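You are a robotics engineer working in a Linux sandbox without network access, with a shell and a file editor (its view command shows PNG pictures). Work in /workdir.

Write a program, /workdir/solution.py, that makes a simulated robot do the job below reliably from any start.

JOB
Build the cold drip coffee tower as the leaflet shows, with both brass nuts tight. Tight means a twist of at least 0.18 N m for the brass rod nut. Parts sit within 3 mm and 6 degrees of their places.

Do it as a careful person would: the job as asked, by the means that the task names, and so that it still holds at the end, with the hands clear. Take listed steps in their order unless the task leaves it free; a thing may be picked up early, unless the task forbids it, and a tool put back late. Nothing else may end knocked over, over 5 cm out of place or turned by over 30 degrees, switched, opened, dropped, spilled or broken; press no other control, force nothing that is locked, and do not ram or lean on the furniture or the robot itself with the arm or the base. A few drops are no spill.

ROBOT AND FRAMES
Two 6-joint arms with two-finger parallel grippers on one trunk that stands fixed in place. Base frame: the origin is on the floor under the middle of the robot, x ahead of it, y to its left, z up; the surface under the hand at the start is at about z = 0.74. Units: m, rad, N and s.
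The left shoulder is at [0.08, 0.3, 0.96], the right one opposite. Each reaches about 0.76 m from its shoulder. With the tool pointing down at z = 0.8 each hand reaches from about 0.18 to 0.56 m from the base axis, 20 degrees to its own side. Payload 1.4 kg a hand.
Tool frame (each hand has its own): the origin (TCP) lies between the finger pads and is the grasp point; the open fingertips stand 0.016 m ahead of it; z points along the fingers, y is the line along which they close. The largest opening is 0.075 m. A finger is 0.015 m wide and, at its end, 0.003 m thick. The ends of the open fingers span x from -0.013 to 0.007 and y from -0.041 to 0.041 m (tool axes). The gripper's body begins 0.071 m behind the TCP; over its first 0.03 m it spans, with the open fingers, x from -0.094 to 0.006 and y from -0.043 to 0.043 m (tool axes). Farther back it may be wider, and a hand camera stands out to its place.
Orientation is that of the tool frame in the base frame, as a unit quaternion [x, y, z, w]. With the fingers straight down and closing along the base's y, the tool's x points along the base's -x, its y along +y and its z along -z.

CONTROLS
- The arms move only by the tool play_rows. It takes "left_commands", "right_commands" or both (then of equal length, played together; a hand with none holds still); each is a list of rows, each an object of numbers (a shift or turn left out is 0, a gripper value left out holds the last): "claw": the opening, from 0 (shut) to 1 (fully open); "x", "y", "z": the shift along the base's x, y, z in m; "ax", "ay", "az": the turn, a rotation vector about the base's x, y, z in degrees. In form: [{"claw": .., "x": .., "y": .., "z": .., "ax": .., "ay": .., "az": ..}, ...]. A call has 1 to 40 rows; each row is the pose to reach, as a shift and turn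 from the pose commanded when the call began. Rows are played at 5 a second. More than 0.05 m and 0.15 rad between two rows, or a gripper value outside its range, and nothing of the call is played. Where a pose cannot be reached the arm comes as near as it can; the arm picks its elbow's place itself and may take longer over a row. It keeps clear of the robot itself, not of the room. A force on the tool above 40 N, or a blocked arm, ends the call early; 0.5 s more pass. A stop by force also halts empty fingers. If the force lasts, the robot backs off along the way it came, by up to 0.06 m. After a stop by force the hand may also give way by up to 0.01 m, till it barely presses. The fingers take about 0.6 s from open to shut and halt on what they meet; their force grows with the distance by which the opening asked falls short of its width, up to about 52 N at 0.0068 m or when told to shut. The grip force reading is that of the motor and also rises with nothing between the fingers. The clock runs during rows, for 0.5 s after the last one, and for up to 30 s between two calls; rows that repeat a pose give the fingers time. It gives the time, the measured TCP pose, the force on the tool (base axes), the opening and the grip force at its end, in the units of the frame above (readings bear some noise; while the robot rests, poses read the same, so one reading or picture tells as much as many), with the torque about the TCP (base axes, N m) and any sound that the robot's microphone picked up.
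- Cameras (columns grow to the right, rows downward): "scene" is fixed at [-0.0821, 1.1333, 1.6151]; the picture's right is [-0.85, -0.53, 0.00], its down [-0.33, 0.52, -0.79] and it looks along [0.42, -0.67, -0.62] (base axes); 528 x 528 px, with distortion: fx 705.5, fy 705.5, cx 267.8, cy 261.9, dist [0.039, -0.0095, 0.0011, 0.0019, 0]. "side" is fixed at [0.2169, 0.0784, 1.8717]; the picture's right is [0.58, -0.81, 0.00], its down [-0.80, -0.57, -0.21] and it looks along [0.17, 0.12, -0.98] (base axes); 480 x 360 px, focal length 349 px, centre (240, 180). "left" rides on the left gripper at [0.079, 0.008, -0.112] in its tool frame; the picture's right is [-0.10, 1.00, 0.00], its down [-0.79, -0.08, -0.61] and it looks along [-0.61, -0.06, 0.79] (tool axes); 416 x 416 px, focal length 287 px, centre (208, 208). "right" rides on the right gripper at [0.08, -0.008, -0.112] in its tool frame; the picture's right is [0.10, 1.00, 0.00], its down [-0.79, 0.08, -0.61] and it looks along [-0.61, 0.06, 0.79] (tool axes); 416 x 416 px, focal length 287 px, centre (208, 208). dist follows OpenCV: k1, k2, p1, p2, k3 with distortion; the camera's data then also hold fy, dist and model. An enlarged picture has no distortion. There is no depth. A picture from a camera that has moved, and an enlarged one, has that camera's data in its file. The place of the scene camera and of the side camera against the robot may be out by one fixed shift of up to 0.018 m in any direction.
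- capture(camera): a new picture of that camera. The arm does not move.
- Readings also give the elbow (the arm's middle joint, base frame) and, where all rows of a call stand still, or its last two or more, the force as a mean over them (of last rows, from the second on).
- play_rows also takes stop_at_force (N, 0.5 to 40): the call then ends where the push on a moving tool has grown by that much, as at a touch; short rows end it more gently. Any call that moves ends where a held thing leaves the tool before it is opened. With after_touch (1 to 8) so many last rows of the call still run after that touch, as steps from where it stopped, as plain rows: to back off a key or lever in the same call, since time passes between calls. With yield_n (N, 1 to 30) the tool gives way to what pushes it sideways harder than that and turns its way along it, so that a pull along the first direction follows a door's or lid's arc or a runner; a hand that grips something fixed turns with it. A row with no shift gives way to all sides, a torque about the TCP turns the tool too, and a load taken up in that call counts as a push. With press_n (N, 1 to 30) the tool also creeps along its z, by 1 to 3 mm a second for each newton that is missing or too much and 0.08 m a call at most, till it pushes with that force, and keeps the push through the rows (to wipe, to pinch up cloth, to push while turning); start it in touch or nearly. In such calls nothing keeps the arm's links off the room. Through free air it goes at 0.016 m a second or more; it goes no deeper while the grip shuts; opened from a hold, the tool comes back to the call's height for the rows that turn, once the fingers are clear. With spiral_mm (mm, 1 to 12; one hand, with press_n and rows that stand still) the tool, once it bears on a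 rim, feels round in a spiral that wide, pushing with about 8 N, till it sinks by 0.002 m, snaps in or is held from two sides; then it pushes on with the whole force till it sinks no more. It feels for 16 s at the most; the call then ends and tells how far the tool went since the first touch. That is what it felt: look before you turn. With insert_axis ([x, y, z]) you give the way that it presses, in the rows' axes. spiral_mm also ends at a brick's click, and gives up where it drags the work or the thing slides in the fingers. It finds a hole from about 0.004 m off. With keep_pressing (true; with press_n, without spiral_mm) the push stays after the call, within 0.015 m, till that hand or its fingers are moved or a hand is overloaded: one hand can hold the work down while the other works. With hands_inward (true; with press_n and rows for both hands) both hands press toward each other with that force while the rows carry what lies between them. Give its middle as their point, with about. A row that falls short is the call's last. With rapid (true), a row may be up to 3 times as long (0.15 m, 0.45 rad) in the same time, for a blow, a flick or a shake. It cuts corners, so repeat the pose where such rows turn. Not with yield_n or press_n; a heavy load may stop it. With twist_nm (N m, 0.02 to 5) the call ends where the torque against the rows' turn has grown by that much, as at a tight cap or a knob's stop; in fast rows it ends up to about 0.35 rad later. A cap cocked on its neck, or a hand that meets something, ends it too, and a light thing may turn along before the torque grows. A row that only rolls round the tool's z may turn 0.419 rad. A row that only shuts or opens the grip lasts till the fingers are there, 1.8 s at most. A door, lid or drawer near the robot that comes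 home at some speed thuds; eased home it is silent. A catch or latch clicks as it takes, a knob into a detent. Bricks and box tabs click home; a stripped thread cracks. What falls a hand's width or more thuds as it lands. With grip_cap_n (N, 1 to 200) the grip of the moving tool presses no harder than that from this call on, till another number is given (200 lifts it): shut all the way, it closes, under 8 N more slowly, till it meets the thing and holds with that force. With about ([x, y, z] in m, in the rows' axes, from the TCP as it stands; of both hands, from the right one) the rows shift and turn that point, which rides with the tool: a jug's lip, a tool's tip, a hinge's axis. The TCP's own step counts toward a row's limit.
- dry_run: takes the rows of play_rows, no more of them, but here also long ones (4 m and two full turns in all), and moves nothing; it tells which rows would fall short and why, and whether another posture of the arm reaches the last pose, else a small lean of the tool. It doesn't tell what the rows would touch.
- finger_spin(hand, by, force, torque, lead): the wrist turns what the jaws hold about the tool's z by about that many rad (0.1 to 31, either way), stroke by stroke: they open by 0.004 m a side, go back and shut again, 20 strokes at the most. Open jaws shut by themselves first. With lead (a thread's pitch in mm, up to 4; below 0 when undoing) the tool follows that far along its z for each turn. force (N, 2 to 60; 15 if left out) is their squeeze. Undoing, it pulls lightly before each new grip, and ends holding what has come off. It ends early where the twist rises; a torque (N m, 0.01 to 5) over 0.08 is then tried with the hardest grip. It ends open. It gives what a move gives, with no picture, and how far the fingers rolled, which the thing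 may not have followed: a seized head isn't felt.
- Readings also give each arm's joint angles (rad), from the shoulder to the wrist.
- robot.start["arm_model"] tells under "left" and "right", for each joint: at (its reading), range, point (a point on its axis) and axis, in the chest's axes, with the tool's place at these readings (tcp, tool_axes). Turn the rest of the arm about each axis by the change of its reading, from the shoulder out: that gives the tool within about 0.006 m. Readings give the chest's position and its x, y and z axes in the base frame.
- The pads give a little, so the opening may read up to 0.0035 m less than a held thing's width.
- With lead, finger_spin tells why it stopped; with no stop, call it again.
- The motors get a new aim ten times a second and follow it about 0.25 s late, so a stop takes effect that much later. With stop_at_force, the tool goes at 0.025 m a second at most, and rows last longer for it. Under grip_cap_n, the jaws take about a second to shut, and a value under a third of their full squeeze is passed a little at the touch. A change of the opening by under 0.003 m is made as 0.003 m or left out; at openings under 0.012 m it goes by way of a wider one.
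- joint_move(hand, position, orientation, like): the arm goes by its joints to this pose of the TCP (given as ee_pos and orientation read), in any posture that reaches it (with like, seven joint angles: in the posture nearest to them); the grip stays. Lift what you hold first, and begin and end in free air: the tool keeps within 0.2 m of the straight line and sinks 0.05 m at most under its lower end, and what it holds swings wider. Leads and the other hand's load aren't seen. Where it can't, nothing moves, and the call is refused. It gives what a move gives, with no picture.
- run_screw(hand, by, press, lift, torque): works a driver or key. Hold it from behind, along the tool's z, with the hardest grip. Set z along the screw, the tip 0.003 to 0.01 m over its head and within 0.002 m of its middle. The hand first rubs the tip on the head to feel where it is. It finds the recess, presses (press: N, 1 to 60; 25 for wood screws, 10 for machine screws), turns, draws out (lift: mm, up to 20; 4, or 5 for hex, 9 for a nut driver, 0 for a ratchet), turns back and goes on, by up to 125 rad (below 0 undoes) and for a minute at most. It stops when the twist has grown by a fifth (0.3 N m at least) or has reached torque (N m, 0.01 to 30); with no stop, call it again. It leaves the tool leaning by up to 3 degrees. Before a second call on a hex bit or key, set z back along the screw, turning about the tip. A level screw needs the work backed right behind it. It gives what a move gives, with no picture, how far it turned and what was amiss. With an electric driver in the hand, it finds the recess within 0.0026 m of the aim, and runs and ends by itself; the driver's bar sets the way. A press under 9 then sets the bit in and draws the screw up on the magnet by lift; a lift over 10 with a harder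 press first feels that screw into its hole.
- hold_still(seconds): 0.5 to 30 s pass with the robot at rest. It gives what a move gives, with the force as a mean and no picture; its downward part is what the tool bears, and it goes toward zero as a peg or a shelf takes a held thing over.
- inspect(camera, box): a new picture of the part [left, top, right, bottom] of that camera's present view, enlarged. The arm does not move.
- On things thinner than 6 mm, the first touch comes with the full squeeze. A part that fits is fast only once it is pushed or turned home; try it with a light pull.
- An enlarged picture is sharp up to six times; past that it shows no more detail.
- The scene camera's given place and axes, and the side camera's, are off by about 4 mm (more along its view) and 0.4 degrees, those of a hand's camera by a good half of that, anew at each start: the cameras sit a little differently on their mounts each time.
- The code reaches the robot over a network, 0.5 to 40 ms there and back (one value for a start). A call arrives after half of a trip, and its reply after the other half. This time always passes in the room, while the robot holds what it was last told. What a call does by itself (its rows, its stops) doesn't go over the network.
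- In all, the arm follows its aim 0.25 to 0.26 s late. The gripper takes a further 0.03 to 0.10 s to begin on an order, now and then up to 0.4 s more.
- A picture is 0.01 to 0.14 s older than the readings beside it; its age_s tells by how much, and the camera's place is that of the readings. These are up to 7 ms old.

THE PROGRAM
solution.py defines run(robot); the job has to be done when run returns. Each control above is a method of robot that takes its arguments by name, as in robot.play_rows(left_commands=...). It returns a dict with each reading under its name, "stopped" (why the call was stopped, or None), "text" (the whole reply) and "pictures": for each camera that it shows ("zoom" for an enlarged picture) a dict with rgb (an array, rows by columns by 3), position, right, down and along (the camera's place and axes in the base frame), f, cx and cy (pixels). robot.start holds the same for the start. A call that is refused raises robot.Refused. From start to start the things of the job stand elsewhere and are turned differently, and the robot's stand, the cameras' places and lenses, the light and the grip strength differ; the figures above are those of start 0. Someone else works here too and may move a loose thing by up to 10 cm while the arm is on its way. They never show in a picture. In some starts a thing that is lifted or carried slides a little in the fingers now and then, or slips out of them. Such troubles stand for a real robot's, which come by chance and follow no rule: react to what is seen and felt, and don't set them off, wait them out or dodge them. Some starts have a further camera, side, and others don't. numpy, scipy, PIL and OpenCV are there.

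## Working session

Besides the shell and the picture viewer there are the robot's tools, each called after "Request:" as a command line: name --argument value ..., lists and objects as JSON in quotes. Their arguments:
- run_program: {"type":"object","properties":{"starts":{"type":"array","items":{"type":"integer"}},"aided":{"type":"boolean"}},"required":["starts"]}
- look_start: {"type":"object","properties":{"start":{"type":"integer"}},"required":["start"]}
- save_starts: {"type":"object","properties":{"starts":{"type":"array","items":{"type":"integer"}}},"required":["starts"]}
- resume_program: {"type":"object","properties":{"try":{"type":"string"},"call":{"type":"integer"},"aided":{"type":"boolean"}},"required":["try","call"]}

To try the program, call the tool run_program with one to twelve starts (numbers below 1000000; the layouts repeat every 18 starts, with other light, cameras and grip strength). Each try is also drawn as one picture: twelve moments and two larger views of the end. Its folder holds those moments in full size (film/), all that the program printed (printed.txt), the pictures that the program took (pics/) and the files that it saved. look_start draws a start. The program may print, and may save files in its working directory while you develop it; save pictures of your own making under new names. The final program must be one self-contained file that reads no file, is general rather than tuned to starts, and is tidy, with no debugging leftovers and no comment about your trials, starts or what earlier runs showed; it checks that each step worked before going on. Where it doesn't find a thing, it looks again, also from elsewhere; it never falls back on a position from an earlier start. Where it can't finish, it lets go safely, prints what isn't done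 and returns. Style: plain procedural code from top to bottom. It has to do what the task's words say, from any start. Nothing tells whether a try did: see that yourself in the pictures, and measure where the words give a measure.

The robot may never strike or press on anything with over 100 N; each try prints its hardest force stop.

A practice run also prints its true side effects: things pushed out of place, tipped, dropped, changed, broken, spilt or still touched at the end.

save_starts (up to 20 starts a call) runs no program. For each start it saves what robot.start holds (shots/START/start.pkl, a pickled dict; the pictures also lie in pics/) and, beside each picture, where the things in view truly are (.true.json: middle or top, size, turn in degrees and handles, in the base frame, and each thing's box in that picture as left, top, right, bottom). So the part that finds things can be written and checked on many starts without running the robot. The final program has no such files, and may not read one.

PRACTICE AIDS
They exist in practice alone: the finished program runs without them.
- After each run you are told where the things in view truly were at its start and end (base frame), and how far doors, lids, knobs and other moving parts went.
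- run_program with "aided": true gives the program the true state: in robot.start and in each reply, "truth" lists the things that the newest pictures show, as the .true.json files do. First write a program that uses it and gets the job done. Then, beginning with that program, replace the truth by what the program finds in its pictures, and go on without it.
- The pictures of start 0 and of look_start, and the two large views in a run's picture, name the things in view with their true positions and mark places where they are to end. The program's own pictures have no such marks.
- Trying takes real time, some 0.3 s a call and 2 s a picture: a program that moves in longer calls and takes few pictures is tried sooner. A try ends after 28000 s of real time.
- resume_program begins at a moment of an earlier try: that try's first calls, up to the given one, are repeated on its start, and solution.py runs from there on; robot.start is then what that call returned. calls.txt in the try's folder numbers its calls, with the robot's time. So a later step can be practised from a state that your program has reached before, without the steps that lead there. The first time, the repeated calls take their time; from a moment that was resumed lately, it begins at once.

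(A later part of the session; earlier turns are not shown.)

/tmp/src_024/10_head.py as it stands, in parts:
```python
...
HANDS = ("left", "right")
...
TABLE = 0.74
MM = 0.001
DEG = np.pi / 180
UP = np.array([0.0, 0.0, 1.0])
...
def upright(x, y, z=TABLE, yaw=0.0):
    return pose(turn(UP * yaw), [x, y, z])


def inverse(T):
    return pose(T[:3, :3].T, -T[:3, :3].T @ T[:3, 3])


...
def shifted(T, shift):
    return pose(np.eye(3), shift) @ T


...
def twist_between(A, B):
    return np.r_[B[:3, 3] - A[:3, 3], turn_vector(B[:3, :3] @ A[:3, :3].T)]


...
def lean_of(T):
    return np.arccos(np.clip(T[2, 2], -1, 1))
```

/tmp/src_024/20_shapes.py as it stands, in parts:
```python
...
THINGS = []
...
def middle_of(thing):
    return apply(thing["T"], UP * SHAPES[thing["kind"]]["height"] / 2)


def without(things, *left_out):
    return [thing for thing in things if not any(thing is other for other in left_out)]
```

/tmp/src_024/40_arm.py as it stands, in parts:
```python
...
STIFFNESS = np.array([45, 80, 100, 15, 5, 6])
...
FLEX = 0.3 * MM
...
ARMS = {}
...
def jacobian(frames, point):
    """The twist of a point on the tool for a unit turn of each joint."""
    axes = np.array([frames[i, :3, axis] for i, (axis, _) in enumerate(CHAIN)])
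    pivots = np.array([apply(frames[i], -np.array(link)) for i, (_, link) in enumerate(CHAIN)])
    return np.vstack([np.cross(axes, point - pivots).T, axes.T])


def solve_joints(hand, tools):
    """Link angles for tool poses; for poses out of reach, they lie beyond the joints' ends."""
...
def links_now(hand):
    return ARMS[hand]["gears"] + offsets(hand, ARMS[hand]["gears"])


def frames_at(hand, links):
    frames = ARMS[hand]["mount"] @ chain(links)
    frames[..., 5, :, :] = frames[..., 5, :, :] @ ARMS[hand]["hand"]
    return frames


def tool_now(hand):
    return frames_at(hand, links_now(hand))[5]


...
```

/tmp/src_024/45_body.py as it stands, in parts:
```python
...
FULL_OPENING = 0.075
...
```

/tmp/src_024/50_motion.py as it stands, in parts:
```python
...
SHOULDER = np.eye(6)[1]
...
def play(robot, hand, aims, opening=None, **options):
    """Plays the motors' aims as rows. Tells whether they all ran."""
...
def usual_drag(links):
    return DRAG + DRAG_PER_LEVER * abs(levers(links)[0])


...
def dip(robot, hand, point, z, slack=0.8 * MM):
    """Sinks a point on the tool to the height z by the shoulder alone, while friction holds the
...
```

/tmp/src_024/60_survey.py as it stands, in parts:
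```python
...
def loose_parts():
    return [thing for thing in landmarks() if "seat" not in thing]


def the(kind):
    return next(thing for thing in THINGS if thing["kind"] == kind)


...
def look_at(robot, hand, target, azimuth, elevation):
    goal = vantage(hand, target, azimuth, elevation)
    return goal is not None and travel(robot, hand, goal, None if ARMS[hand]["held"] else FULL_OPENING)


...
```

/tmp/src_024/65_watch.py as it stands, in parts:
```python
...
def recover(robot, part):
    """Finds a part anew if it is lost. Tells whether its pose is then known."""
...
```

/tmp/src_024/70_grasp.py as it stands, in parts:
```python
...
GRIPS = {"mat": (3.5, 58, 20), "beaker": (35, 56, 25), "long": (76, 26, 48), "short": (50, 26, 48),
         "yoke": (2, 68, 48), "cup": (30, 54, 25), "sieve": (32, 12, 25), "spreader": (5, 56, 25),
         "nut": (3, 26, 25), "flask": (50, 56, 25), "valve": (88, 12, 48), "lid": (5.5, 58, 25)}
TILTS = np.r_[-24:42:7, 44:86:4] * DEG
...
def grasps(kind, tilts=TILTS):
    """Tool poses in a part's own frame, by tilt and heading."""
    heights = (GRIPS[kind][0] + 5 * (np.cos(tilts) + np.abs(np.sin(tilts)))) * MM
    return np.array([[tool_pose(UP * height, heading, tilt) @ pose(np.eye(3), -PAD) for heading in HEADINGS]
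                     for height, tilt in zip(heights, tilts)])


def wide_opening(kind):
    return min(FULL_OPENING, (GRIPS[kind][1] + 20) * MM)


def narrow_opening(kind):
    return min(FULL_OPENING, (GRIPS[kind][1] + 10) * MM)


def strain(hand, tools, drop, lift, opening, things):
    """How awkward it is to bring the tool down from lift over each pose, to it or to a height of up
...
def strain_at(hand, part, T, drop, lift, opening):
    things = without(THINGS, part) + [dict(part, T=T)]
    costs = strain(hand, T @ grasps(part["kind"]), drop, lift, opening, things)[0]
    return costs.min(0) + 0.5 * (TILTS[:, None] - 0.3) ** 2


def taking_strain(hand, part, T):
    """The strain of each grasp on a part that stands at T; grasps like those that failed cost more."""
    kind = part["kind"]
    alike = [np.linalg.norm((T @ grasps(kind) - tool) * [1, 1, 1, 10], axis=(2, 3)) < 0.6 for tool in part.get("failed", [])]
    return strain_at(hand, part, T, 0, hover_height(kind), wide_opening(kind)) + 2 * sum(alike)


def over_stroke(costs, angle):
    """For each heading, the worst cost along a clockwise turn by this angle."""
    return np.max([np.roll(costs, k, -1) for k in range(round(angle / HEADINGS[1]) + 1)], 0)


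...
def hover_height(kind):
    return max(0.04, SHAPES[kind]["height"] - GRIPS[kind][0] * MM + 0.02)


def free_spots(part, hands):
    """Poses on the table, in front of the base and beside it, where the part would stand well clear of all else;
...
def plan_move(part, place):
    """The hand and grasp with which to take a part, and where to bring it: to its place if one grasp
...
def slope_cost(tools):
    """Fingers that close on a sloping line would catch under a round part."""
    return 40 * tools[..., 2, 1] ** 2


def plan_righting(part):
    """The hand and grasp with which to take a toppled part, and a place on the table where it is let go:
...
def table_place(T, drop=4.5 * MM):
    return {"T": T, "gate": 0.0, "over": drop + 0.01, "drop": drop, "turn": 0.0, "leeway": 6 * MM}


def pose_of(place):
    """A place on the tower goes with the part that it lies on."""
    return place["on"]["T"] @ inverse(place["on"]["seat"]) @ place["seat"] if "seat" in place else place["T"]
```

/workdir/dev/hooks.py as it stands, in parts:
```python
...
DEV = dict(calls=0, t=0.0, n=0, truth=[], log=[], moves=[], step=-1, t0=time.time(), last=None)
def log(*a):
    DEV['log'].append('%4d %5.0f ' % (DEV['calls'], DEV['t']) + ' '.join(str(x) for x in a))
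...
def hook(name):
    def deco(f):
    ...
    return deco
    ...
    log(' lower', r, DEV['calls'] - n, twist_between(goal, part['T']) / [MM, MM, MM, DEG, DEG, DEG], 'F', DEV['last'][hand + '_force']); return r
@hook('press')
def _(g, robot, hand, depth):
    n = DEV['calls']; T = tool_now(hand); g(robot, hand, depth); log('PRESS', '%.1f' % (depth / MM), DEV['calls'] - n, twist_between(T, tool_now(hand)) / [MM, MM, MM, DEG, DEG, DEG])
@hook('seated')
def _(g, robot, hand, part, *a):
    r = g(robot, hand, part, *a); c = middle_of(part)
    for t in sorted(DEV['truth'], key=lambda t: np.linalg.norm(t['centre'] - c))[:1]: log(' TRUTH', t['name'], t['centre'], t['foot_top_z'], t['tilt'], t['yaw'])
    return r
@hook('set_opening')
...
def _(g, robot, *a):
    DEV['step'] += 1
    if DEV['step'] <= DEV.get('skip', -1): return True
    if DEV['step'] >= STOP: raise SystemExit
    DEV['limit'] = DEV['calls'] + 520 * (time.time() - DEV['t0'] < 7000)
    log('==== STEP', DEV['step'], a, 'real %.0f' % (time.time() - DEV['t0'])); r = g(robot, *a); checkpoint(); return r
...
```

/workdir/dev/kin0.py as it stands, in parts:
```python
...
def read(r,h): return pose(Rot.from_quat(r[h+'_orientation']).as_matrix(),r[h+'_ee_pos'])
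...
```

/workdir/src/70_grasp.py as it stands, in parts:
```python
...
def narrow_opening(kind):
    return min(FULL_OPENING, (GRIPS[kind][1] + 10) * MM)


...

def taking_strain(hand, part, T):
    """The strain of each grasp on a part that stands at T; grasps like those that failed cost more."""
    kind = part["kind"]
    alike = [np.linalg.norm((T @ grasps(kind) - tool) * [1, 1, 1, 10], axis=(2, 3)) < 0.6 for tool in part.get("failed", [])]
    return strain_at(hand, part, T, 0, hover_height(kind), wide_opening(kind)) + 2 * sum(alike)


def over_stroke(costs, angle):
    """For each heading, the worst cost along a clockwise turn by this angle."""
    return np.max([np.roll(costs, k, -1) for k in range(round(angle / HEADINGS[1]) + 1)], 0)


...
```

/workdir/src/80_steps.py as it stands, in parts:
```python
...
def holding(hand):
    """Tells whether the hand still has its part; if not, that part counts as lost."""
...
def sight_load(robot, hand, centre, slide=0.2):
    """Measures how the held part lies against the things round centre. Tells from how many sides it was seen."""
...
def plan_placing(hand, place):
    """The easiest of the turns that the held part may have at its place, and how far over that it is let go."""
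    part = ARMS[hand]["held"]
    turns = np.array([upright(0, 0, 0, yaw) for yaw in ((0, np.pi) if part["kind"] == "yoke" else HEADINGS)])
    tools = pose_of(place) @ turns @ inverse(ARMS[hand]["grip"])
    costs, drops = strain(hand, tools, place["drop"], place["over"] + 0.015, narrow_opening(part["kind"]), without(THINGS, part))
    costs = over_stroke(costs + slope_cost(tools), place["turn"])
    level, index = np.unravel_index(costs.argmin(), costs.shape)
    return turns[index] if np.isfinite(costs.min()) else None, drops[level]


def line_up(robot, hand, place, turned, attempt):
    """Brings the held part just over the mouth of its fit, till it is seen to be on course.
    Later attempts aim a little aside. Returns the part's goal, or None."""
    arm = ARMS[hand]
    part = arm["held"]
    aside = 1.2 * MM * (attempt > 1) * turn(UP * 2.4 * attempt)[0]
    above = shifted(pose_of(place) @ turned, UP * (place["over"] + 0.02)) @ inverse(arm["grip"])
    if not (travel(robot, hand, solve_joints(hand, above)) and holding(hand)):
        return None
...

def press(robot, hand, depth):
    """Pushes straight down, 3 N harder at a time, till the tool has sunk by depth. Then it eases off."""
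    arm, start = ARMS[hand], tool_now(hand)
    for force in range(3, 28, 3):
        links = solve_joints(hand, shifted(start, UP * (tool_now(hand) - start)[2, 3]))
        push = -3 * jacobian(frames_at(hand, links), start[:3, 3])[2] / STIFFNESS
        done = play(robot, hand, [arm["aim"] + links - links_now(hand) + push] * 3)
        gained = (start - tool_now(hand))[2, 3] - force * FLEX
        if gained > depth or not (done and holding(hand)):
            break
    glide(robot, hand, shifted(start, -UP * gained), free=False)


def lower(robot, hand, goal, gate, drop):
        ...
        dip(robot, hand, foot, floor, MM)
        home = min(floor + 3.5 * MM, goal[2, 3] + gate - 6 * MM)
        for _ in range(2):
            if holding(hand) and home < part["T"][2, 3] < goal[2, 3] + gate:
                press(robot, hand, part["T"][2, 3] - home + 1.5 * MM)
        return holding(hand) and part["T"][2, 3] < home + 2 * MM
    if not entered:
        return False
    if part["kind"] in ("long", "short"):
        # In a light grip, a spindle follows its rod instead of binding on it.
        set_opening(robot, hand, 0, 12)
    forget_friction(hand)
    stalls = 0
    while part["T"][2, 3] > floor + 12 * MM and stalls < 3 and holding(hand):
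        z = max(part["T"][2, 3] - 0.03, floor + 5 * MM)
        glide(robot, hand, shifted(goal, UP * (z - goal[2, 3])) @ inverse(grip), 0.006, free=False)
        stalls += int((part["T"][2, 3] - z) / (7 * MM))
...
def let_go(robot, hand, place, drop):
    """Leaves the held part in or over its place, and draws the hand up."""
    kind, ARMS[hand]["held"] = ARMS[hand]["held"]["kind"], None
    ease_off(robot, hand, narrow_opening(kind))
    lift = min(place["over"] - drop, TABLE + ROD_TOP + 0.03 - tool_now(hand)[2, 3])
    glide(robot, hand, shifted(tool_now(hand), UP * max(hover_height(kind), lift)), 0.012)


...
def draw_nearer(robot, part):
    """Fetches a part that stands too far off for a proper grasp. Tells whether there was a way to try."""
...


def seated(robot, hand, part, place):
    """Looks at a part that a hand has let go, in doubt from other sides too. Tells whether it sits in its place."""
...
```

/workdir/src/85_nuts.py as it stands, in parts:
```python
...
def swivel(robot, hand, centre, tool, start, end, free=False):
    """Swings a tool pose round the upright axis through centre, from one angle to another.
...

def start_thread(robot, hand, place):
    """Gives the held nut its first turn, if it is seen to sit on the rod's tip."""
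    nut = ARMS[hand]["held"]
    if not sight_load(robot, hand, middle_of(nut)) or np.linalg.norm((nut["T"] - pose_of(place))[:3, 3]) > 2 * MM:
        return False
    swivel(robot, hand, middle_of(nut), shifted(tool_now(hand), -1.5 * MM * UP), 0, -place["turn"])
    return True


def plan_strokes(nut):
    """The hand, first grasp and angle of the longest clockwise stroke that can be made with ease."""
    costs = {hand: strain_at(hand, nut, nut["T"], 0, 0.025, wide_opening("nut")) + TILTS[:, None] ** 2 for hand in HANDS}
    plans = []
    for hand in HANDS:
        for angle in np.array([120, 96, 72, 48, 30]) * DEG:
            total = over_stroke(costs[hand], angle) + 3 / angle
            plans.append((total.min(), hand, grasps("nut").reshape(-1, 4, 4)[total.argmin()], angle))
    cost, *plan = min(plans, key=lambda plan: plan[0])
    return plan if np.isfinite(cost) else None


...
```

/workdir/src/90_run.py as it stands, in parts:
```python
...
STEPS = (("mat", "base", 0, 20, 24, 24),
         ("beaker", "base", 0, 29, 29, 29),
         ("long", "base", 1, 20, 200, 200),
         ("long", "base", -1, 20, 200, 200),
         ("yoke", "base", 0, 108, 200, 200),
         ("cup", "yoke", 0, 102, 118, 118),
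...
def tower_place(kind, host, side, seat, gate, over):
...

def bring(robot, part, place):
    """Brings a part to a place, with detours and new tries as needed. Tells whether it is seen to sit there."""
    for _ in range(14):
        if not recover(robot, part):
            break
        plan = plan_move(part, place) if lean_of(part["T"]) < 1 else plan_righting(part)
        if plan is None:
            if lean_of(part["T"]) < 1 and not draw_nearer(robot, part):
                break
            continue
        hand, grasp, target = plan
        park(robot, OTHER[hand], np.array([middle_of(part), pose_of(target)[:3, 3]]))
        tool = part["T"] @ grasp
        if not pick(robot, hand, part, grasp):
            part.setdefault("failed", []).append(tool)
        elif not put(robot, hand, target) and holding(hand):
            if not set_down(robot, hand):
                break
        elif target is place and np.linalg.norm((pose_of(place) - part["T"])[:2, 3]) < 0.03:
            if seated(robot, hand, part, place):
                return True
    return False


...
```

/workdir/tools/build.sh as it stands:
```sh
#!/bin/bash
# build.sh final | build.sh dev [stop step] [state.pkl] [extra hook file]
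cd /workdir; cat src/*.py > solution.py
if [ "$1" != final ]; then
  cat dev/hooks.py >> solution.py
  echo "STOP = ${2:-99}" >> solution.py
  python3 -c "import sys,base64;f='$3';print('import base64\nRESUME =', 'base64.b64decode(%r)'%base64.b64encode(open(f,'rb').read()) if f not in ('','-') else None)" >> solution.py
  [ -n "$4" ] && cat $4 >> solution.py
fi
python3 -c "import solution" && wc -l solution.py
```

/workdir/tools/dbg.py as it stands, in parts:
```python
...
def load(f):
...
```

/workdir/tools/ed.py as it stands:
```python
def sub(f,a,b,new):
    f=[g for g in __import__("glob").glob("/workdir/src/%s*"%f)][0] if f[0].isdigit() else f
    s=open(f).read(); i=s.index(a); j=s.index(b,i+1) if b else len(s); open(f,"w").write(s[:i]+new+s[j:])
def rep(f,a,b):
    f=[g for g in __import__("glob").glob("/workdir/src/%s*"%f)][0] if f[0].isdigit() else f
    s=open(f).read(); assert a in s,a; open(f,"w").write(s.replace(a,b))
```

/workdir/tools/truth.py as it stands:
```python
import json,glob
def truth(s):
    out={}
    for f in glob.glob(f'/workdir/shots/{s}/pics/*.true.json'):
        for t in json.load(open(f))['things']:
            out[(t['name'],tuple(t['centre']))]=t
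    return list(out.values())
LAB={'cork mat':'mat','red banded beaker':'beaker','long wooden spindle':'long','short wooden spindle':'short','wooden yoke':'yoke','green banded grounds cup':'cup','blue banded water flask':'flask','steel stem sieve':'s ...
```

```bash
cd /workdir && cp -r src /tmp/src_025 && cat > /tmp/e.py <<'EOF'
exec(open('tools/ed.py').read())
sub('70','def taking_strain','def over_stroke','''def taking_strain(hand, part, T):
    """The strain of each grasp on a part that stands at T; grasps like those that failed cost more.
    On the tower, the fingertips may come to rest on a rim a little short of their usual depth."""
    kind, short = part["kind"], 3 * MM * (T[2, 3] > TABLE + 0.012)
    alike = [np.linalg.norm((T @ grasps(kind) - tool) * [1, 1, 1, 10], axis=(2, 3)) < 0.6 for tool in part.get("failed", [])]
    return strain_at(hand, part, T, short, hover_height(kind), wide_opening(kind)) + 2 * sum(alike)


''')
sub('80','    costs, drops = strain(hand, tools, place["drop"]','def line_up','''    for highest in (place["drop"], min(2 * place["drop"], place["drop"] + 3 * MM)):
        costs, drops = strain(hand, tools, highest, place["over"] + 0.015, narrow_opening(part["kind"]), without(THINGS, part))
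        costs = over_stroke(costs + slope_cost(tools), place["turn"])
        level, index = np.unravel_index(costs.argmin(), costs.shape)
        if np.isfinite(costs.min()):
            return turns[index], drops[level]
    return None, 0.0


''')
sub('80','def press(','    if part["kind"] in ("long", "short"):','''def press(robot, hand, seat, gate):
    """Sinks the held plug through a neck's mouth to its seat (two heights) by the shoulder alone, pushing harder
    bit by bit. The other motors take up their share of the load, so that their joints stay put and the plug stays
    upright. Then it eases off the same way. Tells whether the plug went home."""
    arm = ARMS[hand]
    plug, before, trim = arm["held"], arm["gears"], np.zeros(6)
    lever = -jacobian(frames_at(hand, links_now(hand)), tool_now(hand)[:3, 3])[2]
    lead, (down, up) = lever / STIFFNESS, usual_drag(before) * SHOULDER
    for _ in range(24):
        force = max(0.0, (arm["aim"] - arm["gears"] - down)[1] / lead[1])
        height = plug["T"][2, 3] + force * FLEX
        if force > (5 if height > gate + 2 * MM else 27 if height > seat + 2 * MM else 9):
            break
        trim += 2 * (before - arm["gears"]) * (1 - SHOULDER)
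        aim = arm["gears"] + trim + down + lead * (force + 1.2 + 1.3 * SHOULDER)
        if not (play(robot, hand, [aim] * 3) and holding(hand)):
            break
    play(robot, hand, [arm["gears"] + 0.6 * up + lead * left - SHOULDER * (force - left) * FLEX / lever[1]
                       for left in np.linspace(force, 0, 8)])
    return holding(hand) and height < seat + 5.5 * MM


def lower(robot, hand, goal, gate, drop):
    """Lowers the held part through the mouth of its fit, to the height drop over its goal.
    Tells whether it is there, or at least so deep in its fit that it can't miss its seat."""
    arm = ARMS[hand]
    part, grip = arm["held"], arm["grip"]
    foot, floor = grip[:3, 3], goal[2, 3] + drop
    if part["kind"] == "valve" and gate:
        return press(robot, hand, goal[2, 3], goal[2, 3] + gate)
    if gate - drop > 7 * MM and not dip(robot, hand, foot, goal[2, 3] + gate - 7 * MM, 2.5 * MM):
        return False
''')
rep('80','''    kind, ARMS[hand]["held"] = ARMS[hand]["held"]["kind"], None
''','''    kind = ARMS[hand]["held"]["kind"]
    ARMS[hand]["held"] = None
''')
sub('85','def start_thread','def plan_strokes','''def start_thread(robot, hand, place):
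    """Gives the held nut its first turn, if it is seen to sit on the rod's tip; one that still rides high
    is eased toward the rod's axis meanwhile. Tells whether it is seen to have sunk onto the thread."""
    nut = ARMS[hand]["held"]
    seen, miss = sight_load(robot, hand, middle_of(nut)), (pose_of(place) - nut["T"])[:3, 3]
    if not seen or np.linalg.norm(miss) > 3.5 * MM:
        return False
    high = np.linalg.norm(miss) > 2 * MM
    shift = miss * high - 1.5 * MM * UP
    swivel(robot, hand, middle_of(nut) + shift, shifted(tool_now(hand), shift), 0, -place["turn"])
    if high:
        seen, miss = sight_load(robot, hand, middle_of(nut)), (pose_of(place) - nut["T"])[:3, 3]
    return seen > 0 and np.linalg.norm(miss) <= 2 * MM


''')
sub('90','def bring','        hand, grasp, target = plan','''def make_room(robot, part, place):
    """Moves away a loose part that stands close to the given one or to its place. Tells whether it did."""
    ends = np.array([part["T"], pose_of(place)])
    gaps = [(np.linalg.norm((ends - other["T"])[:, :2, 3], axis=1).min(), other) for other in without(loose_parts(), part)]
    for other in [other for gap, other in sorted(gaps, key=lambda pair: pair[0]) if gap < 0.2]:
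        spots = [T for T in free_spots(other, ["left" if other["T"][1, 3] > 0 else "right"])
                 if np.linalg.norm((ends - T)[:, :2, 3], axis=1).min() > 0.22]
        if spots and bring(robot, other, table_place(spots[0])):
            return True
    return False


def bring(robot, part, place):
    """Brings a part to a place, with detours and new tries as needed. Tells whether it is seen to sit there."""
    for _ in range(14):
        if not recover(robot, part):
            # It may have fallen into its place, or onto the tower close by.
            look_at(robot, "left", pose_of(place)[:3, 3], -0.6, 0.6)
            if seated(robot, "left", part, place):
                return True
            if part["lost"]:
                break
        standing = lean_of(part["T"]) < 1
        plan = plan_move(part, place) if standing else plan_righting(part)
        if plan is None:
            helped = (standing and draw_nearer(robot, part)) or ("seat" in place and make_room(robot, part, place))
            if standing and not helped:
                break
            continue
''')
rep('/workdir/dev/hooks.py','+ 520 * (time.time() - DEV[\'t0\'] < 7000)','+ 900 * (time.time() - DEV[\'t0\'] < 8000)')
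sub('/workdir/dev/hooks.py',"@hook('press')","@hook('seated')",'''@hook('press')
def _(g, robot, hand, seat, gate):
    n = DEV['calls']; T = tool_now(hand); real = play; q = ARMS[hand]['gears']
    def spy(*a, **k):
        r = real(*a, **k); log('  push', twist_between(T, tool_now(hand))[:3] / MM, 'dq', ((ARMS[hand]['gears'] - q) * 1e3).round().astype(int), 'lag', ((ARMS[hand]['aim'] - ARMS[hand]['gears']) * 1e3).round().astype(int), DEV['last'][hand + '_force']); return r
    globals()['play'] = spy; r = g(robot, hand, seat, gate); globals()['play'] = real
    log('PRESS', r, DEV['calls'] - n, twist_between(T, tool_now(hand)) / [MM, MM, MM, DEG, DEG, DEG]); return r
''')
EOF
python3 /tmp/e.py && tools/build.sh dev && cat tools/dbg.py | head -30; ls runs/025_start66 | head -50
```

```text
2477 solution.py
import sys,glob,pickle,time,json
sys.path.insert(0,'/workdir/tools')
for _f in sorted(glob.glob('/workdir/src/*.py')): exec(compile(open(_f).read(),_f,'exec'))
from truth import LAB
np.set_printoptions(precision=2,suppress=True,linewidth=220)
def draw(view,things,k=2,crop=None):
    I=cv2.resize(np.clip(view['rgb'],0,255).astype(np.uint8),None,fx=k,fy=k,interpolation=cv2.INTER_CUBIC)
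    for t in things:
        e=outline(view,t,things)
        for p in project(view,e[0]):
            if abs(p).max()<5000: cv2.circle(I,tuple((((p+.5)*k-.5)*16).round().astype(int)),10,(255,0,255),-1,cv2.LINE_AA,4)
    c=cv2.resize(view['clear'],None,fx=k,fy=k,interpolation=0); I[cv2.morphologyEx(c,cv2.MORPH_GRADIENT,np.ones((2,2)))>0]=(255,255,0)
    return I
COL=np.array([(140,60,0),(255,170,80),(255,255,0),(0,0,255),(255,0,0),(0,255,0),(160,160,160),(0,0,0),(0,255,255)],np.float32)
def labels(view):
    S=np.stack([view['maps'][m]*w for m,w in zip(range(9),[.95,.9,1,1,.93,1,.9,0,.6])]); return (COL[S.argmax(0)]*S.max(0)[...,None]).astype(np.uint8)
def save(ims,cols,f='/tmp/m.png',size=None):
    if size: ims=[cv2.resize(i,(size,size*i.shape[0]//i.shape[1]),interpolation=cv2.INTER_AREA) for i in ims]
    h=max(i.shape[0] for i in ims); w=max(i.shape[1] for i in ims)
    M=np.zeros((h*((len(ims)+cols-1)//cols),w*cols,3),np.uint8)
    for k,i in enumerate(ims): M[k//cols*h:k//cols*h+i.shape[0],k%cols*w:k%cols*w+i.shape[1]]=i
    cv2.imwrite(f,M[:,:,::-1])
def from_truth(T): return [dict(kind=LAB[t['name']],T=upright(*t['centre'][:2],TABLE,t['yaw']*DEG)) for t in T]
def plot(series,w=300,h=240,title='',line=False):
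    I=np.full((h,w,3),255,np.uint8); X=np.concatenate([np.asarray(s[0],float) for s in series]);Y=np.concatenate([np.asarray(s[1],float) for s in series])
    x0,x1,y0,y1=X.min(),X.max()+1e-9,Y.min(),Y.max()+1e-9
    f=lambda x,y:(int(8+(x-x0)/(x1-x0)*(w-16)),int(h-8-(y-y0)/(y1-y0)*(h-30)))
    cv2.line(I,f(x0,0),f(x1,0),(200,200,200));cv2.line(I,f(0,y0),f(0,y1),(200,200,200)); cv2.rectangle(I,(0,0),(w-1,h-1),(0,0,0))
    for s,c in zip(series,[(255,0,0),(0,150,0),(0,0,255),(0,0,0),(200,0,200),(0,170,170)]*9):
        P=[f(x,y) for x,y in zip(*s)]
calls.txt
film
film.png
log.txt
moves.pkl
o0081_mat.jpg
o0083_mat.jpg
o0097_mat.jpg
o0107_mat.jpg
o0119_mat.jpg
o0124_mat.jpg
o0129_mat.jpg
o0135_mat.jpg
o0137_mat.jpg
pics
printed.txt
solution.py
state00.pkl
state01.pkl
v0076_survey.pkl
v0081_mat.pkl
v0097_mat.pkl
v0107_mat.pkl
v0119_mat.pkl
v0124_mat.pkl
v0129_mat.pkl
v0135_mat.pkl
v0150_find.pkl
v0170_find.pkl
v0184_find.pkl
v0197_find.pkl
```

```bash
cd /workdir && cat > /tmp/e.py <<'EOF'
exec(open('tools/ed.py').read())
sub('80','def press(','def lower(','''def press(robot, hand, goal, gate):
    """Sinks the held plug through a neck's mouth to its goal, pushing harder bit by bit. The shoulder's lag tells
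    the force; the other motors take up their share of it, and steer so that the plug stays upright.
    Then it eases off. Tells whether the plug went home."""
    arm = ARMS[hand]
    plug, tool, trim = arm["held"], goal @ inverse(arm["grip"]), np.zeros(6)
    if not dip(robot, hand, arm["grip"][:3, 3], goal[2, 3] + gate - 1.5 * MM, 1.5 * MM):
        return False
    lever = -jacobian(frames_at(hand, links_now(hand)), tool[:3, 3])[2]
    lead, (down, up) = lever / STIFFNESS, usual_drag(links_now(hand)) * SHOULDER
    for _ in range(24):
        force = max(0.0, (arm["aim"] - arm["gears"] - down)[1] / lead[1])
        height = (plug["T"] - goal)[2, 3] + force * FLEX
        if force > (27 if height > 2 * MM else 9):
            break
        miss = solve_joints(hand, shifted(tool, UP * (tool_now(hand) - tool)[2, 3])) - links_now(hand)
        trim += miss * (1 - SHOULDER)
        aim = arm["gears"] + miss + trim + down + lead * (force + 1.2 + 1.3 * SHOULDER)
        if not (play(robot, hand, [aim] * 3) and holding(hand)):
            break
    play(robot, hand, [arm["gears"] + 0.6 * up + lead * left - SHOULDER * (force - left) * FLEX / lever[1]
                       for left in np.linspace(force, 0, 8)])
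    return holding(hand) and height < 5.5 * MM


''')
rep('80','press(robot, hand, goal[2, 3], goal[2, 3] + gate)','press(robot, hand, goal, gate)')
EOF
python3 /tmp/e.py && tools/build.sh dev && sed -n 30,60p tools/dbg.py; cat > /tmp/t.py <<'EOF'
exec(open('tools/dbg.py').read())
V,D=load('runs/025_start66/v0135_mat.pkl')
m=[t for t in THINGS if t['kind']=='mat'][0]
print(inverse(the('base')['T'])@m['T'])
for h in HANDS:
    c=taking_strain(h,m,m['T']); print(h,np.round(TILTS/DEG),c.min(1))
place=tower_place(*STEPS[0]); r=plan_move(m,place); print(r and (r[0],180-lean_of(r[1])/DEG,'seat' in r[2]))
EOF
python3 /tmp/t.py
```

```text
2480 solution.py
        P=[f(x,y) for x,y in zip(*s)]
        for p in P: cv2.circle(I,p,2,c,-1)
        if line: cv2.polylines(I,[np.array(P,np.int32)],False,c)
    cv2.putText(I,'%s x%.3g..%.3g y%.3g..%.3g'%(title,x0,x1,y0,y1),(3,12),0,.38,(0,0,0)); return I
def load(f):
    D=pickle.load(open(glob.glob(f)[0],'rb')); TABLE_TINT.update(D['tint']); ARMS.update(D['arms']); THINGS[:]=D['things']; V=[]
    for v in D['views']:
        rgb=cv2.imdecode(v['jpg'],1).astype(np.float32); h,w=rgb.shape[:2]
        V.append(dict(v,rgb=cv2.GaussianBlur(rgb,(0,0),.7),raw=rgb,maps=material_maps(rgb,TABLE_TINT[v['camera']]),clear=np.unpackbits(v['clear'])[:h*w].reshape(h,w)))
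    return V,D
def crop(view,things,p,r,size=400,dots=True):
    c=project(view,np.array(p,float)); k=size/(2*r*view['f']/np.linalg.norm(p-view['T'][:3,3]))
    M=np.array([[k,0,size/2-k*c[0]],[0,k,size/2-k*c[1]]]); I=cv2.warpAffine(np.clip(view.get('raw',view['rgb']),0,255).astype(np.uint8),M,(size,size),flags=cv2.INTER_CUBIC)
    for t in things if dots else []:
        for q in project(view,outline(view,t,things)[0])*k+M[:,2]:
            if abs(q).max()<5000: cv2.circle(I,tuple((q*16).round().astype(int)),12,(255,0,255),-1,cv2.LINE_AA,4)
    return I
def residuals(R,V,things,kinds):
    for v in V:
        for t in things:
            k=pixels_per_mm(v,t)
            if t['kind'] not in kinds or k<.8 or not in_sight(v,t): continue
            e=outline(v,t,things); m=find_edges(v,e,int(3*k+1))
            if not m or not len(m['points']): continue
            idx=[np.abs(e[0]-p).sum(1).argmin() for p in m['points']]
            P=apply(inverse(t['T']),m['points'])*1e3; N=e[1][idx]@t['T'][:3,:3]
            for p,n,o,mat in zip(P,N,m['offset']/k,m['material']):
                if t['kind'] in('base','yoke') and mat!=STONE and abs(p[0])>50: p[0]-=70*np.sign(p[0])
                r=np.hypot(*p[:2]); nr=(n[:2]@p[:2])/r
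                if t['kind']=='base' and mat==STONE: r=95 if abs(p[0])>94.2 else 50; nr=np.hypot(*n[:2])
                if t['kind']=='yoke' and abs(abs(p[1])-15)<.001: r=15.1; nr=abs(n[1])
[[-0.58  0.81 -0.04  0.  ]
 [-0.81 -0.59 -0.02  0.  ]
 [-0.04  0.03  1.    0.02]
 [ 0.    0.    0.    1.  ]]
left [-24. -17. -10.  -3.   4.  11.  18.  25.  32.  39.  44.  48.  52.  56.  60.  64.  68.  72.  76.  80.  84.] [ inf  inf  inf  inf  inf  inf  inf  inf  inf  inf  inf  inf  inf  inf 2.64 3.98  inf  inf  inf  inf  inf]
right [-24. -17. -10.  -3.   4.  11.  18.  25.  32.  39.  44.  48.  52.  56.  60.  64.  68.  72.  76.  80.  84.] [ inf  inf  inf  inf  inf  inf  inf  inf  inf  inf  inf  inf  inf  inf 2.71 4.43  inf  inf  inf  inf  inf]
('left', np.float64(63.999999999999986), True)
```

```bash
cd /workdir && grep -E 'plan|opening|lower|dip|TRUTH' runs/025_start66/log.txt | cut -c1-130 | uniq | head -30; grep -h 'plan mat' runs/02[45]_start*/log.txt | cut -c12-80
```

```text
  76   165 plan mat [587.4 -56.9 740. ] ('right', 'tilt 32', True) 5.5s
  88   212  dip True 3 -2.5 dq [ 2 23 -2  2  3  0] lag [-7 27  5  1 -7  9]
  89   214  opening (0, 20) 0.0559 16.2
  90   216 plan_placing True 0.00315
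 112   247  dip True 5 0.3 dq [ 0 12  1 -5 -4  0] lag [-3 41  2 10 -8  7]
 112   247  lower True 5 [ 0.3  1.1  3.5  1.  -0.1  0.1] F [-1.6, -0.6, 5.8]
 114   248  opening (0.068,) 0.0681 0.1
 129   259  TRUTH cork mat [0.454, -0.038, 0.766] [0.759, 0.773] 3 179.0
 129   259 plan mat [460.1 -33.3 762. ] ('left', 'tilt 63', True) 26.8s
 141   303  dip True 2 -1.1 dq [-1 14  0  0 -2  0] lag [ 3 25  1  6 13 -8]
 142   309  opening (0, 20) 0.0599 17.6
 143   311 plan_placing False 0.0045000000000000005
 143   311 plan_placing False 0.02
 143   311 plan_placing True 0.02
plan mat [548.5 330.8 740. ] ('left', 'tilt 18', True) 1.7s
plan mat [340.7   1.2 740. ] ('right', 'tilt 18', True) 2.4s
plan mat [320.3  32.4 740. ] ('left', 'tilt 18', True) 1.9s
plan mat [627.8 125.8 740. ] ('left', 'tilt 32', True) 2.8s
plan mat [632.1  68.1 740. ] ('left', 'tilt 39', True) 2.6s
plan mat [424.6 539.  740. ] ('left', 'tilt 18', True) 1.2s
plan mat [520.3 511.1 740. ] ('left', 'tilt 18', True) 2.8s
plan mat [520.8 291.5 740. ] ('left', 'tilt 18', True) 3.0s
plan mat [279.8 267.  740. ] ('left', 'tilt 4', True) 3.0s
plan mat [771.2 424.9 740. ] None 0.6s
plan mat [425.9 447.9 740. ] ('left', 'tilt 48', True) 2.9s
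plan mat [328.5  40.4 740. ] ('left', 'tilt 18', True) 4.7s
plan mat [419.4 231.3 740. ] ('left', 'tilt 18', True) 3.8s
plan mat [331.2 -58.9 740. ] ('right', 'tilt 18', True) 7.2s
plan mat [587.4 -56.9 740. ] ('right', 'tilt 32', True) 5.5s
plan mat [460.1 -33.3 762. ] ('left', 'tilt 63', True) 26.8s
plan mat [339.3  53.2 740. ] ('right', 'tilt 25', True) 8.9s
plan mat [370.4 115.2 740. ] ('right', 'tilt 18', True) 9.7s
plan mat [771.5 424.  740. ] None 1.9s
plan mat [425.9 379.8 740. ] ('left', 'tilt 48', True) 1.6s
plan mat [424.8 446.6 740. ] ('left', 'tilt 48', True) 1.3s
plan mat [311.  -35.2 740. ] ('right', 'tilt 18', True) 4.5s
```

```bash
cd /workdir && cat src/45_body.py | head -110; cat > /tmp/t.py <<'EOF'
exec(open('tools/dbg.py').read())
V,D=load('runs/025_start66/v0135_mat.pkl')
m=[t for t in THINGS if t['kind']=='mat'][0]
print((inverse(the('base')['T'])@m['T'])[:3,3]*1e3)
for T in (m['T'], upright(*m['T'][:3,3])):
  for d in (3,4.5,6):
    c=strain_at('left',m,T,d*MM,hover_height('mat'),wide_opening('mat')); print(d,c.min(1))
EOF
python3 /tmp/t.py
```

```text
# ---------------------------------------------------------------- the room that an arm takes up

FULL_OPENING = 0.075
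# A finger's cross-sections in mm: z, x from, x to, thickness.
FINGER = np.array([(-72, -95, 8, 24), (-60, -95, 8, 24), (-50, -58, 7, 24), (-10, -25, 6, 6.5), (3, -16, 6, 4.5),
                   (16, -3, 6, 2.4)])


def balls(a, b, radius):
    count = int(np.linalg.norm(np.subtract(b, a)) / max(1.3 * radius, 5)) + 2
    return np.c_[np.linspace(a, b, count), np.full(count, radius)] * MM


def finger_balls(side, levels):
    rows = []
    for z in levels:
        low, high, radius = (np.interp(z, FINGER[:, 0], column) for column in FINGER.T[1:] * [[1], [1], [0.5]])
        rows.append(balls((low + radius, side * radius, z), (high - radius, side * radius, z), radius))
    return np.vstack(rows)


# Convex pieces: the frame that carries each, the side to which it opens, and its balls.
BODY = [(1, 0, balls((0, 0, -190), (0, 0, 0), 42)),
        (2, 0, balls((60, 0, -245), (0, 0, -215), 50)),
        (2, 0, balls((0, 0, -215), (0, 0, 0), 40)),
        (3, 0, np.vstack([balls((0, 0, -74), (-50, 0, -20), 42), balls((0, 0, 0), (-55, 0, 0), 40)])),
        (5, 0, balls((-44, 0, -170), (-44, 0, -115), 34)),
        (5, 0, balls((-20, 0, -126), (80, 0, -123), 10)),
        (5, 0, balls((85, -8, -122), (85, 8, -122), 16)),
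        (5, 0, np.vstack([balls((-73, y, -78), (-16, y, -78), 22) for y in (-23, 0, 23)]
                         + [balls((x, -39, -64), (x, 39, -64), 8) for x in (-87, -1)]))]
BODY += [(5, side, finger_balls(side, levels))
         for levels in ((-60, -50, -38, -28, -20, -14, -10), (-10, -5, 0, 4, 8, 12, 14.7)) for side in (1, -1)]
BODY_RADII = np.concatenate([piece[:, 3] for _, _, piece in BODY])
PAD = np.array([1, 0, 11]) * MM
# The farther a piece of the hand lies from the pads, the less sure its place is.
BODY_MARGINS = np.concatenate([(frame == 5) * 7 * MM * ramp(np.linalg.norm(piece[:, :3] - PAD, axis=1), 0.02, 0.09)
                               for frame, _, piece in BODY])


def body_at(hand, links, opening):
    """The centres of the balls, piece by piece."""
    frames = frames_at(hand, links)
    return [apply_each(frames[..., frame, :, :], piece[:, :3] + [0, side * opening / 2, 0])
            for frame, side, piece in BODY]


def room_around(centres, radii, things):
    """For each set of balls, its least distance from the things, up to 4 cm."""
    least = np.full(centres.shape[:-2], 0.04)
    flat = centres.reshape(-1, 3)
    flat = flat[flat[:, 2] < TABLE + 0.4]
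    for thing in things:
        if (np.abs(flat[:, :2] - thing["T"][:2, 3]).max(1) < SHAPES[thing["kind"]]["radius"] + 0.09).any():
            least = np.minimum(least, gap(thing, centres, radii).min(-1))
    return least


def clearance(hand, links, opening, things):
    """For each posture, how near the arm comes to the things, the trunk or the table.
    Fingertips are meant to go near the table, so their height counts tenfold."""
    centres = np.concatenate(body_at(hand, links, opening), -2)
    height = (centres[..., 2] - BODY_RADII - TABLE) * np.where(BODY_RADII < 6 * MM, 10, 1)
    return np.min([height.min(-1), room_around(centres, BODY_RADII + BODY_MARGINS, things),
                   room_around(centres, BODY_RADII + 3.5 * BODY_MARGINS, [TRUNK])], 0)


def arms_apart(hand, links, other_links):
    large = BODY_RADII > 11.5 * MM
    own, other = (np.concatenate(body_at(h, q, 0.075), -2)[..., large, :]
                  for h, q in ((hand, links), (OTHER[hand], other_links)))
    squares = (own ** 2).sum(-1)[..., None] + (other ** 2).sum(-1) - 2 * own @ other.T
    return (np.sqrt(np.abs(squares)) - BODY_RADII[large] - BODY_RADII[large, None]).min((-1, -2))


def travel_clearance(hand, links, opening=FULL_OPENING):
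    """The clearance of an arm under way, with its load, also from the other arm."""
    arm = ARMS[hand]
    things = without(THINGS, arm["held"])
    tools = frames_at(hand, links)[..., 5, :, :]
    least = np.minimum(clearance(hand, links, opening, things), tools[..., 2, 3] - TABLE - 0.016)
    if arm["held"]:
        points = SHAPES[arm["held"]["kind"]]["points"]
        load = apply_each(tools @ arm["grip"], points[RANDOM.integers(len(points), size=100)])
        least = np.minimum(least, np.minimum(room_around(load, 0.0, things + [TRUNK]), load[..., 2].min(-1) - TABLE))
    return np.minimum(least, arms_apart(hand, links, links_now(OTHER[hand])))


def joint_path(corners, step):
    """Postures along straight legs in joint space, so near that nothing moves much over step between two."""
    lengths = np.r_[0, np.cumsum(np.linalg.norm(np.diff(corners, axis=0) * [0.6, 0.6, 0.4, 0.3, 0.25, 0.15], axis=1))]
    at = np.linspace(0, lengths[-1], int(lengths[-1] / step) + 2)
    return np.column_stack([np.interp(at, lengths, column) for column in np.transpose(corners)])


def random_stops(hand, ends, boldness):
    """Two postures to pass on the way between two ends: the tool drawn up and back from each, or a swerve of the joints."""
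    tools = frames_at(hand, ends)[:, 5]
    tools[:, :3, 3] += RANDOM.uniform(0, 0.16, (2, 1)) * UP - RANDOM.uniform(0, 0.35, (2, 1)) ** 2 * tools[:, :3, 2]
    swerve = RANDOM.uniform([-0.2, -1, -0.4, -0.7, -0.2, -0.2], [0.2, 0, 0.9, 0.5, 0.2, 0.2], (2, 6)) * boldness
    return np.where(RANDOM.random((2, 1)) < 0.5, solve_joints(hand, tools),
                    ends + (ends[::-1] - ends) * RANDOM.uniform(0, 0.7, (2, 1)) ** 2 + swerve)


def plan_path(hand, goal, opening):
    """The corners of a short way to a posture that keeps clear of everything, or None."""
    ends = np.array([links_now(hand), goal])
    end_room, end_points = travel_clearance(hand, ends, opening), frames_at(hand, ends)[:, 5, :3, 3]
    stops = best_stops = ends + (ends[::-1] - ends) / 4
    passable, best_cost = None, np.inf
[ 2.46  0.93 22.03]
3 [ inf  inf  inf  inf  inf  inf  inf  inf  inf  inf  inf  inf  inf  inf 2.64 3.98  inf  inf  inf  inf  inf]
4.5 [ inf  inf  inf  inf  inf  inf  inf  inf  inf  inf  inf  inf  inf  inf 2.65 3.98  inf  inf  inf  inf  inf]
6 [ inf  inf  inf  inf  inf  inf  inf  inf  inf  inf  inf  inf  inf  inf 2.65 3.98  inf  inf  inf  inf  inf]
3 [4.3 inf inf inf inf inf inf inf inf inf inf inf inf inf inf inf inf inf inf inf inf]
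4.5 [4.3 inf inf inf inf inf inf inf inf inf inf inf inf inf inf inf inf inf inf inf inf]
6 [4.3 inf inf inf inf inf inf inf inf inf inf inf inf inf inf inf inf inf inf inf inf]
```

```bash
cd /workdir && cat > /tmp/t.py <<'EOF'
exec(open('tools/dbg.py').read())
V,D=load('runs/025_start66/v0135_mat.pkl')
m=[t for t in THINGS if t['kind']=='mat'][0]
for T in (m['T'], upright(*m['T'][:3,3]), the('base')['T']@upright(0,0,.02)):
  for d in (0,3):
   for o in (.068,.064):
    c=strain_at('left',m,T,d*MM,hover_height('mat'),o); print(d,o,c.min(1)[:16], np.isfinite(c).sum())
EOF
python3 /tmp/t.py; grep -n "wide_opening" src/*
```

```text
0 0.068 [inf inf inf inf inf inf inf inf inf inf inf inf inf inf inf inf] 0
0 0.064 [inf inf inf inf inf inf inf inf inf inf inf inf inf inf inf inf] 0
3 0.068 [4.54  inf  inf  inf  inf  inf 3.21  inf  inf  inf  inf  inf 2.88 2.33 2.44 2.37] 9
3 0.064 [3.64  inf  inf  inf  inf  inf 2.47 2.72 3.4  3.39  inf 3.05 2.27 2.36 2.47 2.58] 23
0 0.068 [3.95 4.11  inf  inf  inf  inf  inf  inf  inf  inf  inf 4.92 2.86  inf 3.12  inf] 6
0 0.064 [3.39 3.53  inf  inf  inf 6.   2.28 2.26 2.52 3.87 4.89 2.83 2.72  inf 3.12  inf] 26
3 0.068 [3.2  3.76  inf  inf  inf  inf  inf  inf  inf  inf  inf 4.92 2.86 3.36 3.   4.15] 10
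3 0.064 [3.33 3.53  inf  inf  inf 5.7  1.98 2.26 2.52 3.87 4.89 2.59 2.48 2.95 2.56 3.24] 31
0 0.068 [5.14  inf  inf  inf  inf 9.48 3.45 3.25 3.25 4.1  4.04 3.64 3.65 4.21  inf  inf] 15
0 0.064 [inf inf inf inf inf inf inf inf inf inf inf inf inf inf inf inf] 0
3 0.068 [3.95  inf  inf  inf  inf 8.01 2.08 2.5  2.95 4.1  4.04 3.64 3.65 4.21  inf  inf] 16
3 0.064 [3.67 4.5   inf  inf  inf 7.78 2.07 2.01 2.08 2.22 2.33 2.43 2.49 2.5  3.    inf] 43
src/70_grasp.py:18:def wide_opening(kind):
src/70_grasp.py:53:    return strain_at(hand, part, T, short, hover_height(kind), wide_opening(kind)) + 2 * sum(alike)
src/70_grasp.py:120:    lift, opening, tools = hover_height(kind), wide_opening(kind), grasps(kind, np.arange(-148, 149, 4) * DEG)
src/80_steps.py:39:    if not travel(robot, hand, solve_joints(hand, over), wide_opening(kind)):
src/80_steps.py:226:        costs = strain(hand, tools, 0, hover_height(kind), wide_opening(kind), THINGS)[0][0]
src/85_nuts.py:41:    costs = {hand: strain_at(hand, nut, nut["T"], 0, 0.025, wide_opening("nut")) + TILTS[:, None] ** 2 for hand in HANDS}
src/85_nuts.py:71:    opening, twists, peaks, tight = wide_opening("nut"), [], np.zeros(5), False
```

```bash
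cd /workdir && cat > /tmp/e.py <<'EOF'
exec(open('tools/ed.py').read())
rep('70','''    return min(FULL_OPENING, (GRIPS[kind][1] + 10) * MM)
''','''    return min(FULL_OPENING, (GRIPS[kind][1] + (6 if kind == "mat" else 10)) * MM)


def on_tower(T):
    return T[2, 3] > TABLE + 0.012 and lean_of(T) < 1


def taking_opening(kind, T):
    return narrow_opening(kind) if on_tower(T) else wide_opening(kind)
''')
rep('70','''    kind, short = part["kind"], 3 * MM * (T[2, 3] > TABLE + 0.012)
''','''    kind = part["kind"]
''')
rep('70','T, short, hover_height(kind), wide_opening(kind))','T, 3 * MM * on_tower(T), hover_height(kind), taking_opening(kind, T))')
rep('80','solve_joints(hand, over), wide_opening(kind))','solve_joints(hand, over), taking_opening(kind, part["T"]))')
EOF
python3 /tmp/e.py && tools/build.sh dev && cat > /tmp/t.py <<'EOF'
exec(open('tools/dbg.py').read())
V,D=load('runs/025_start66/v0135_mat.pkl')
m=[t for t in THINGS if t['kind']=='mat'][0]
place=tower_place(*STEPS[0]); r=plan_move(m,place); print(r and (r[0],180-lean_of(r[1])/DEG,'seat' in r[2]))
EOF
python3 /tmp/t.py; df -h /workdir | tail -1
```

```text
2488 solution.py
('right', np.float64(18.0), True)
/dev/vda        252G  5.1G   77G   7% /
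```

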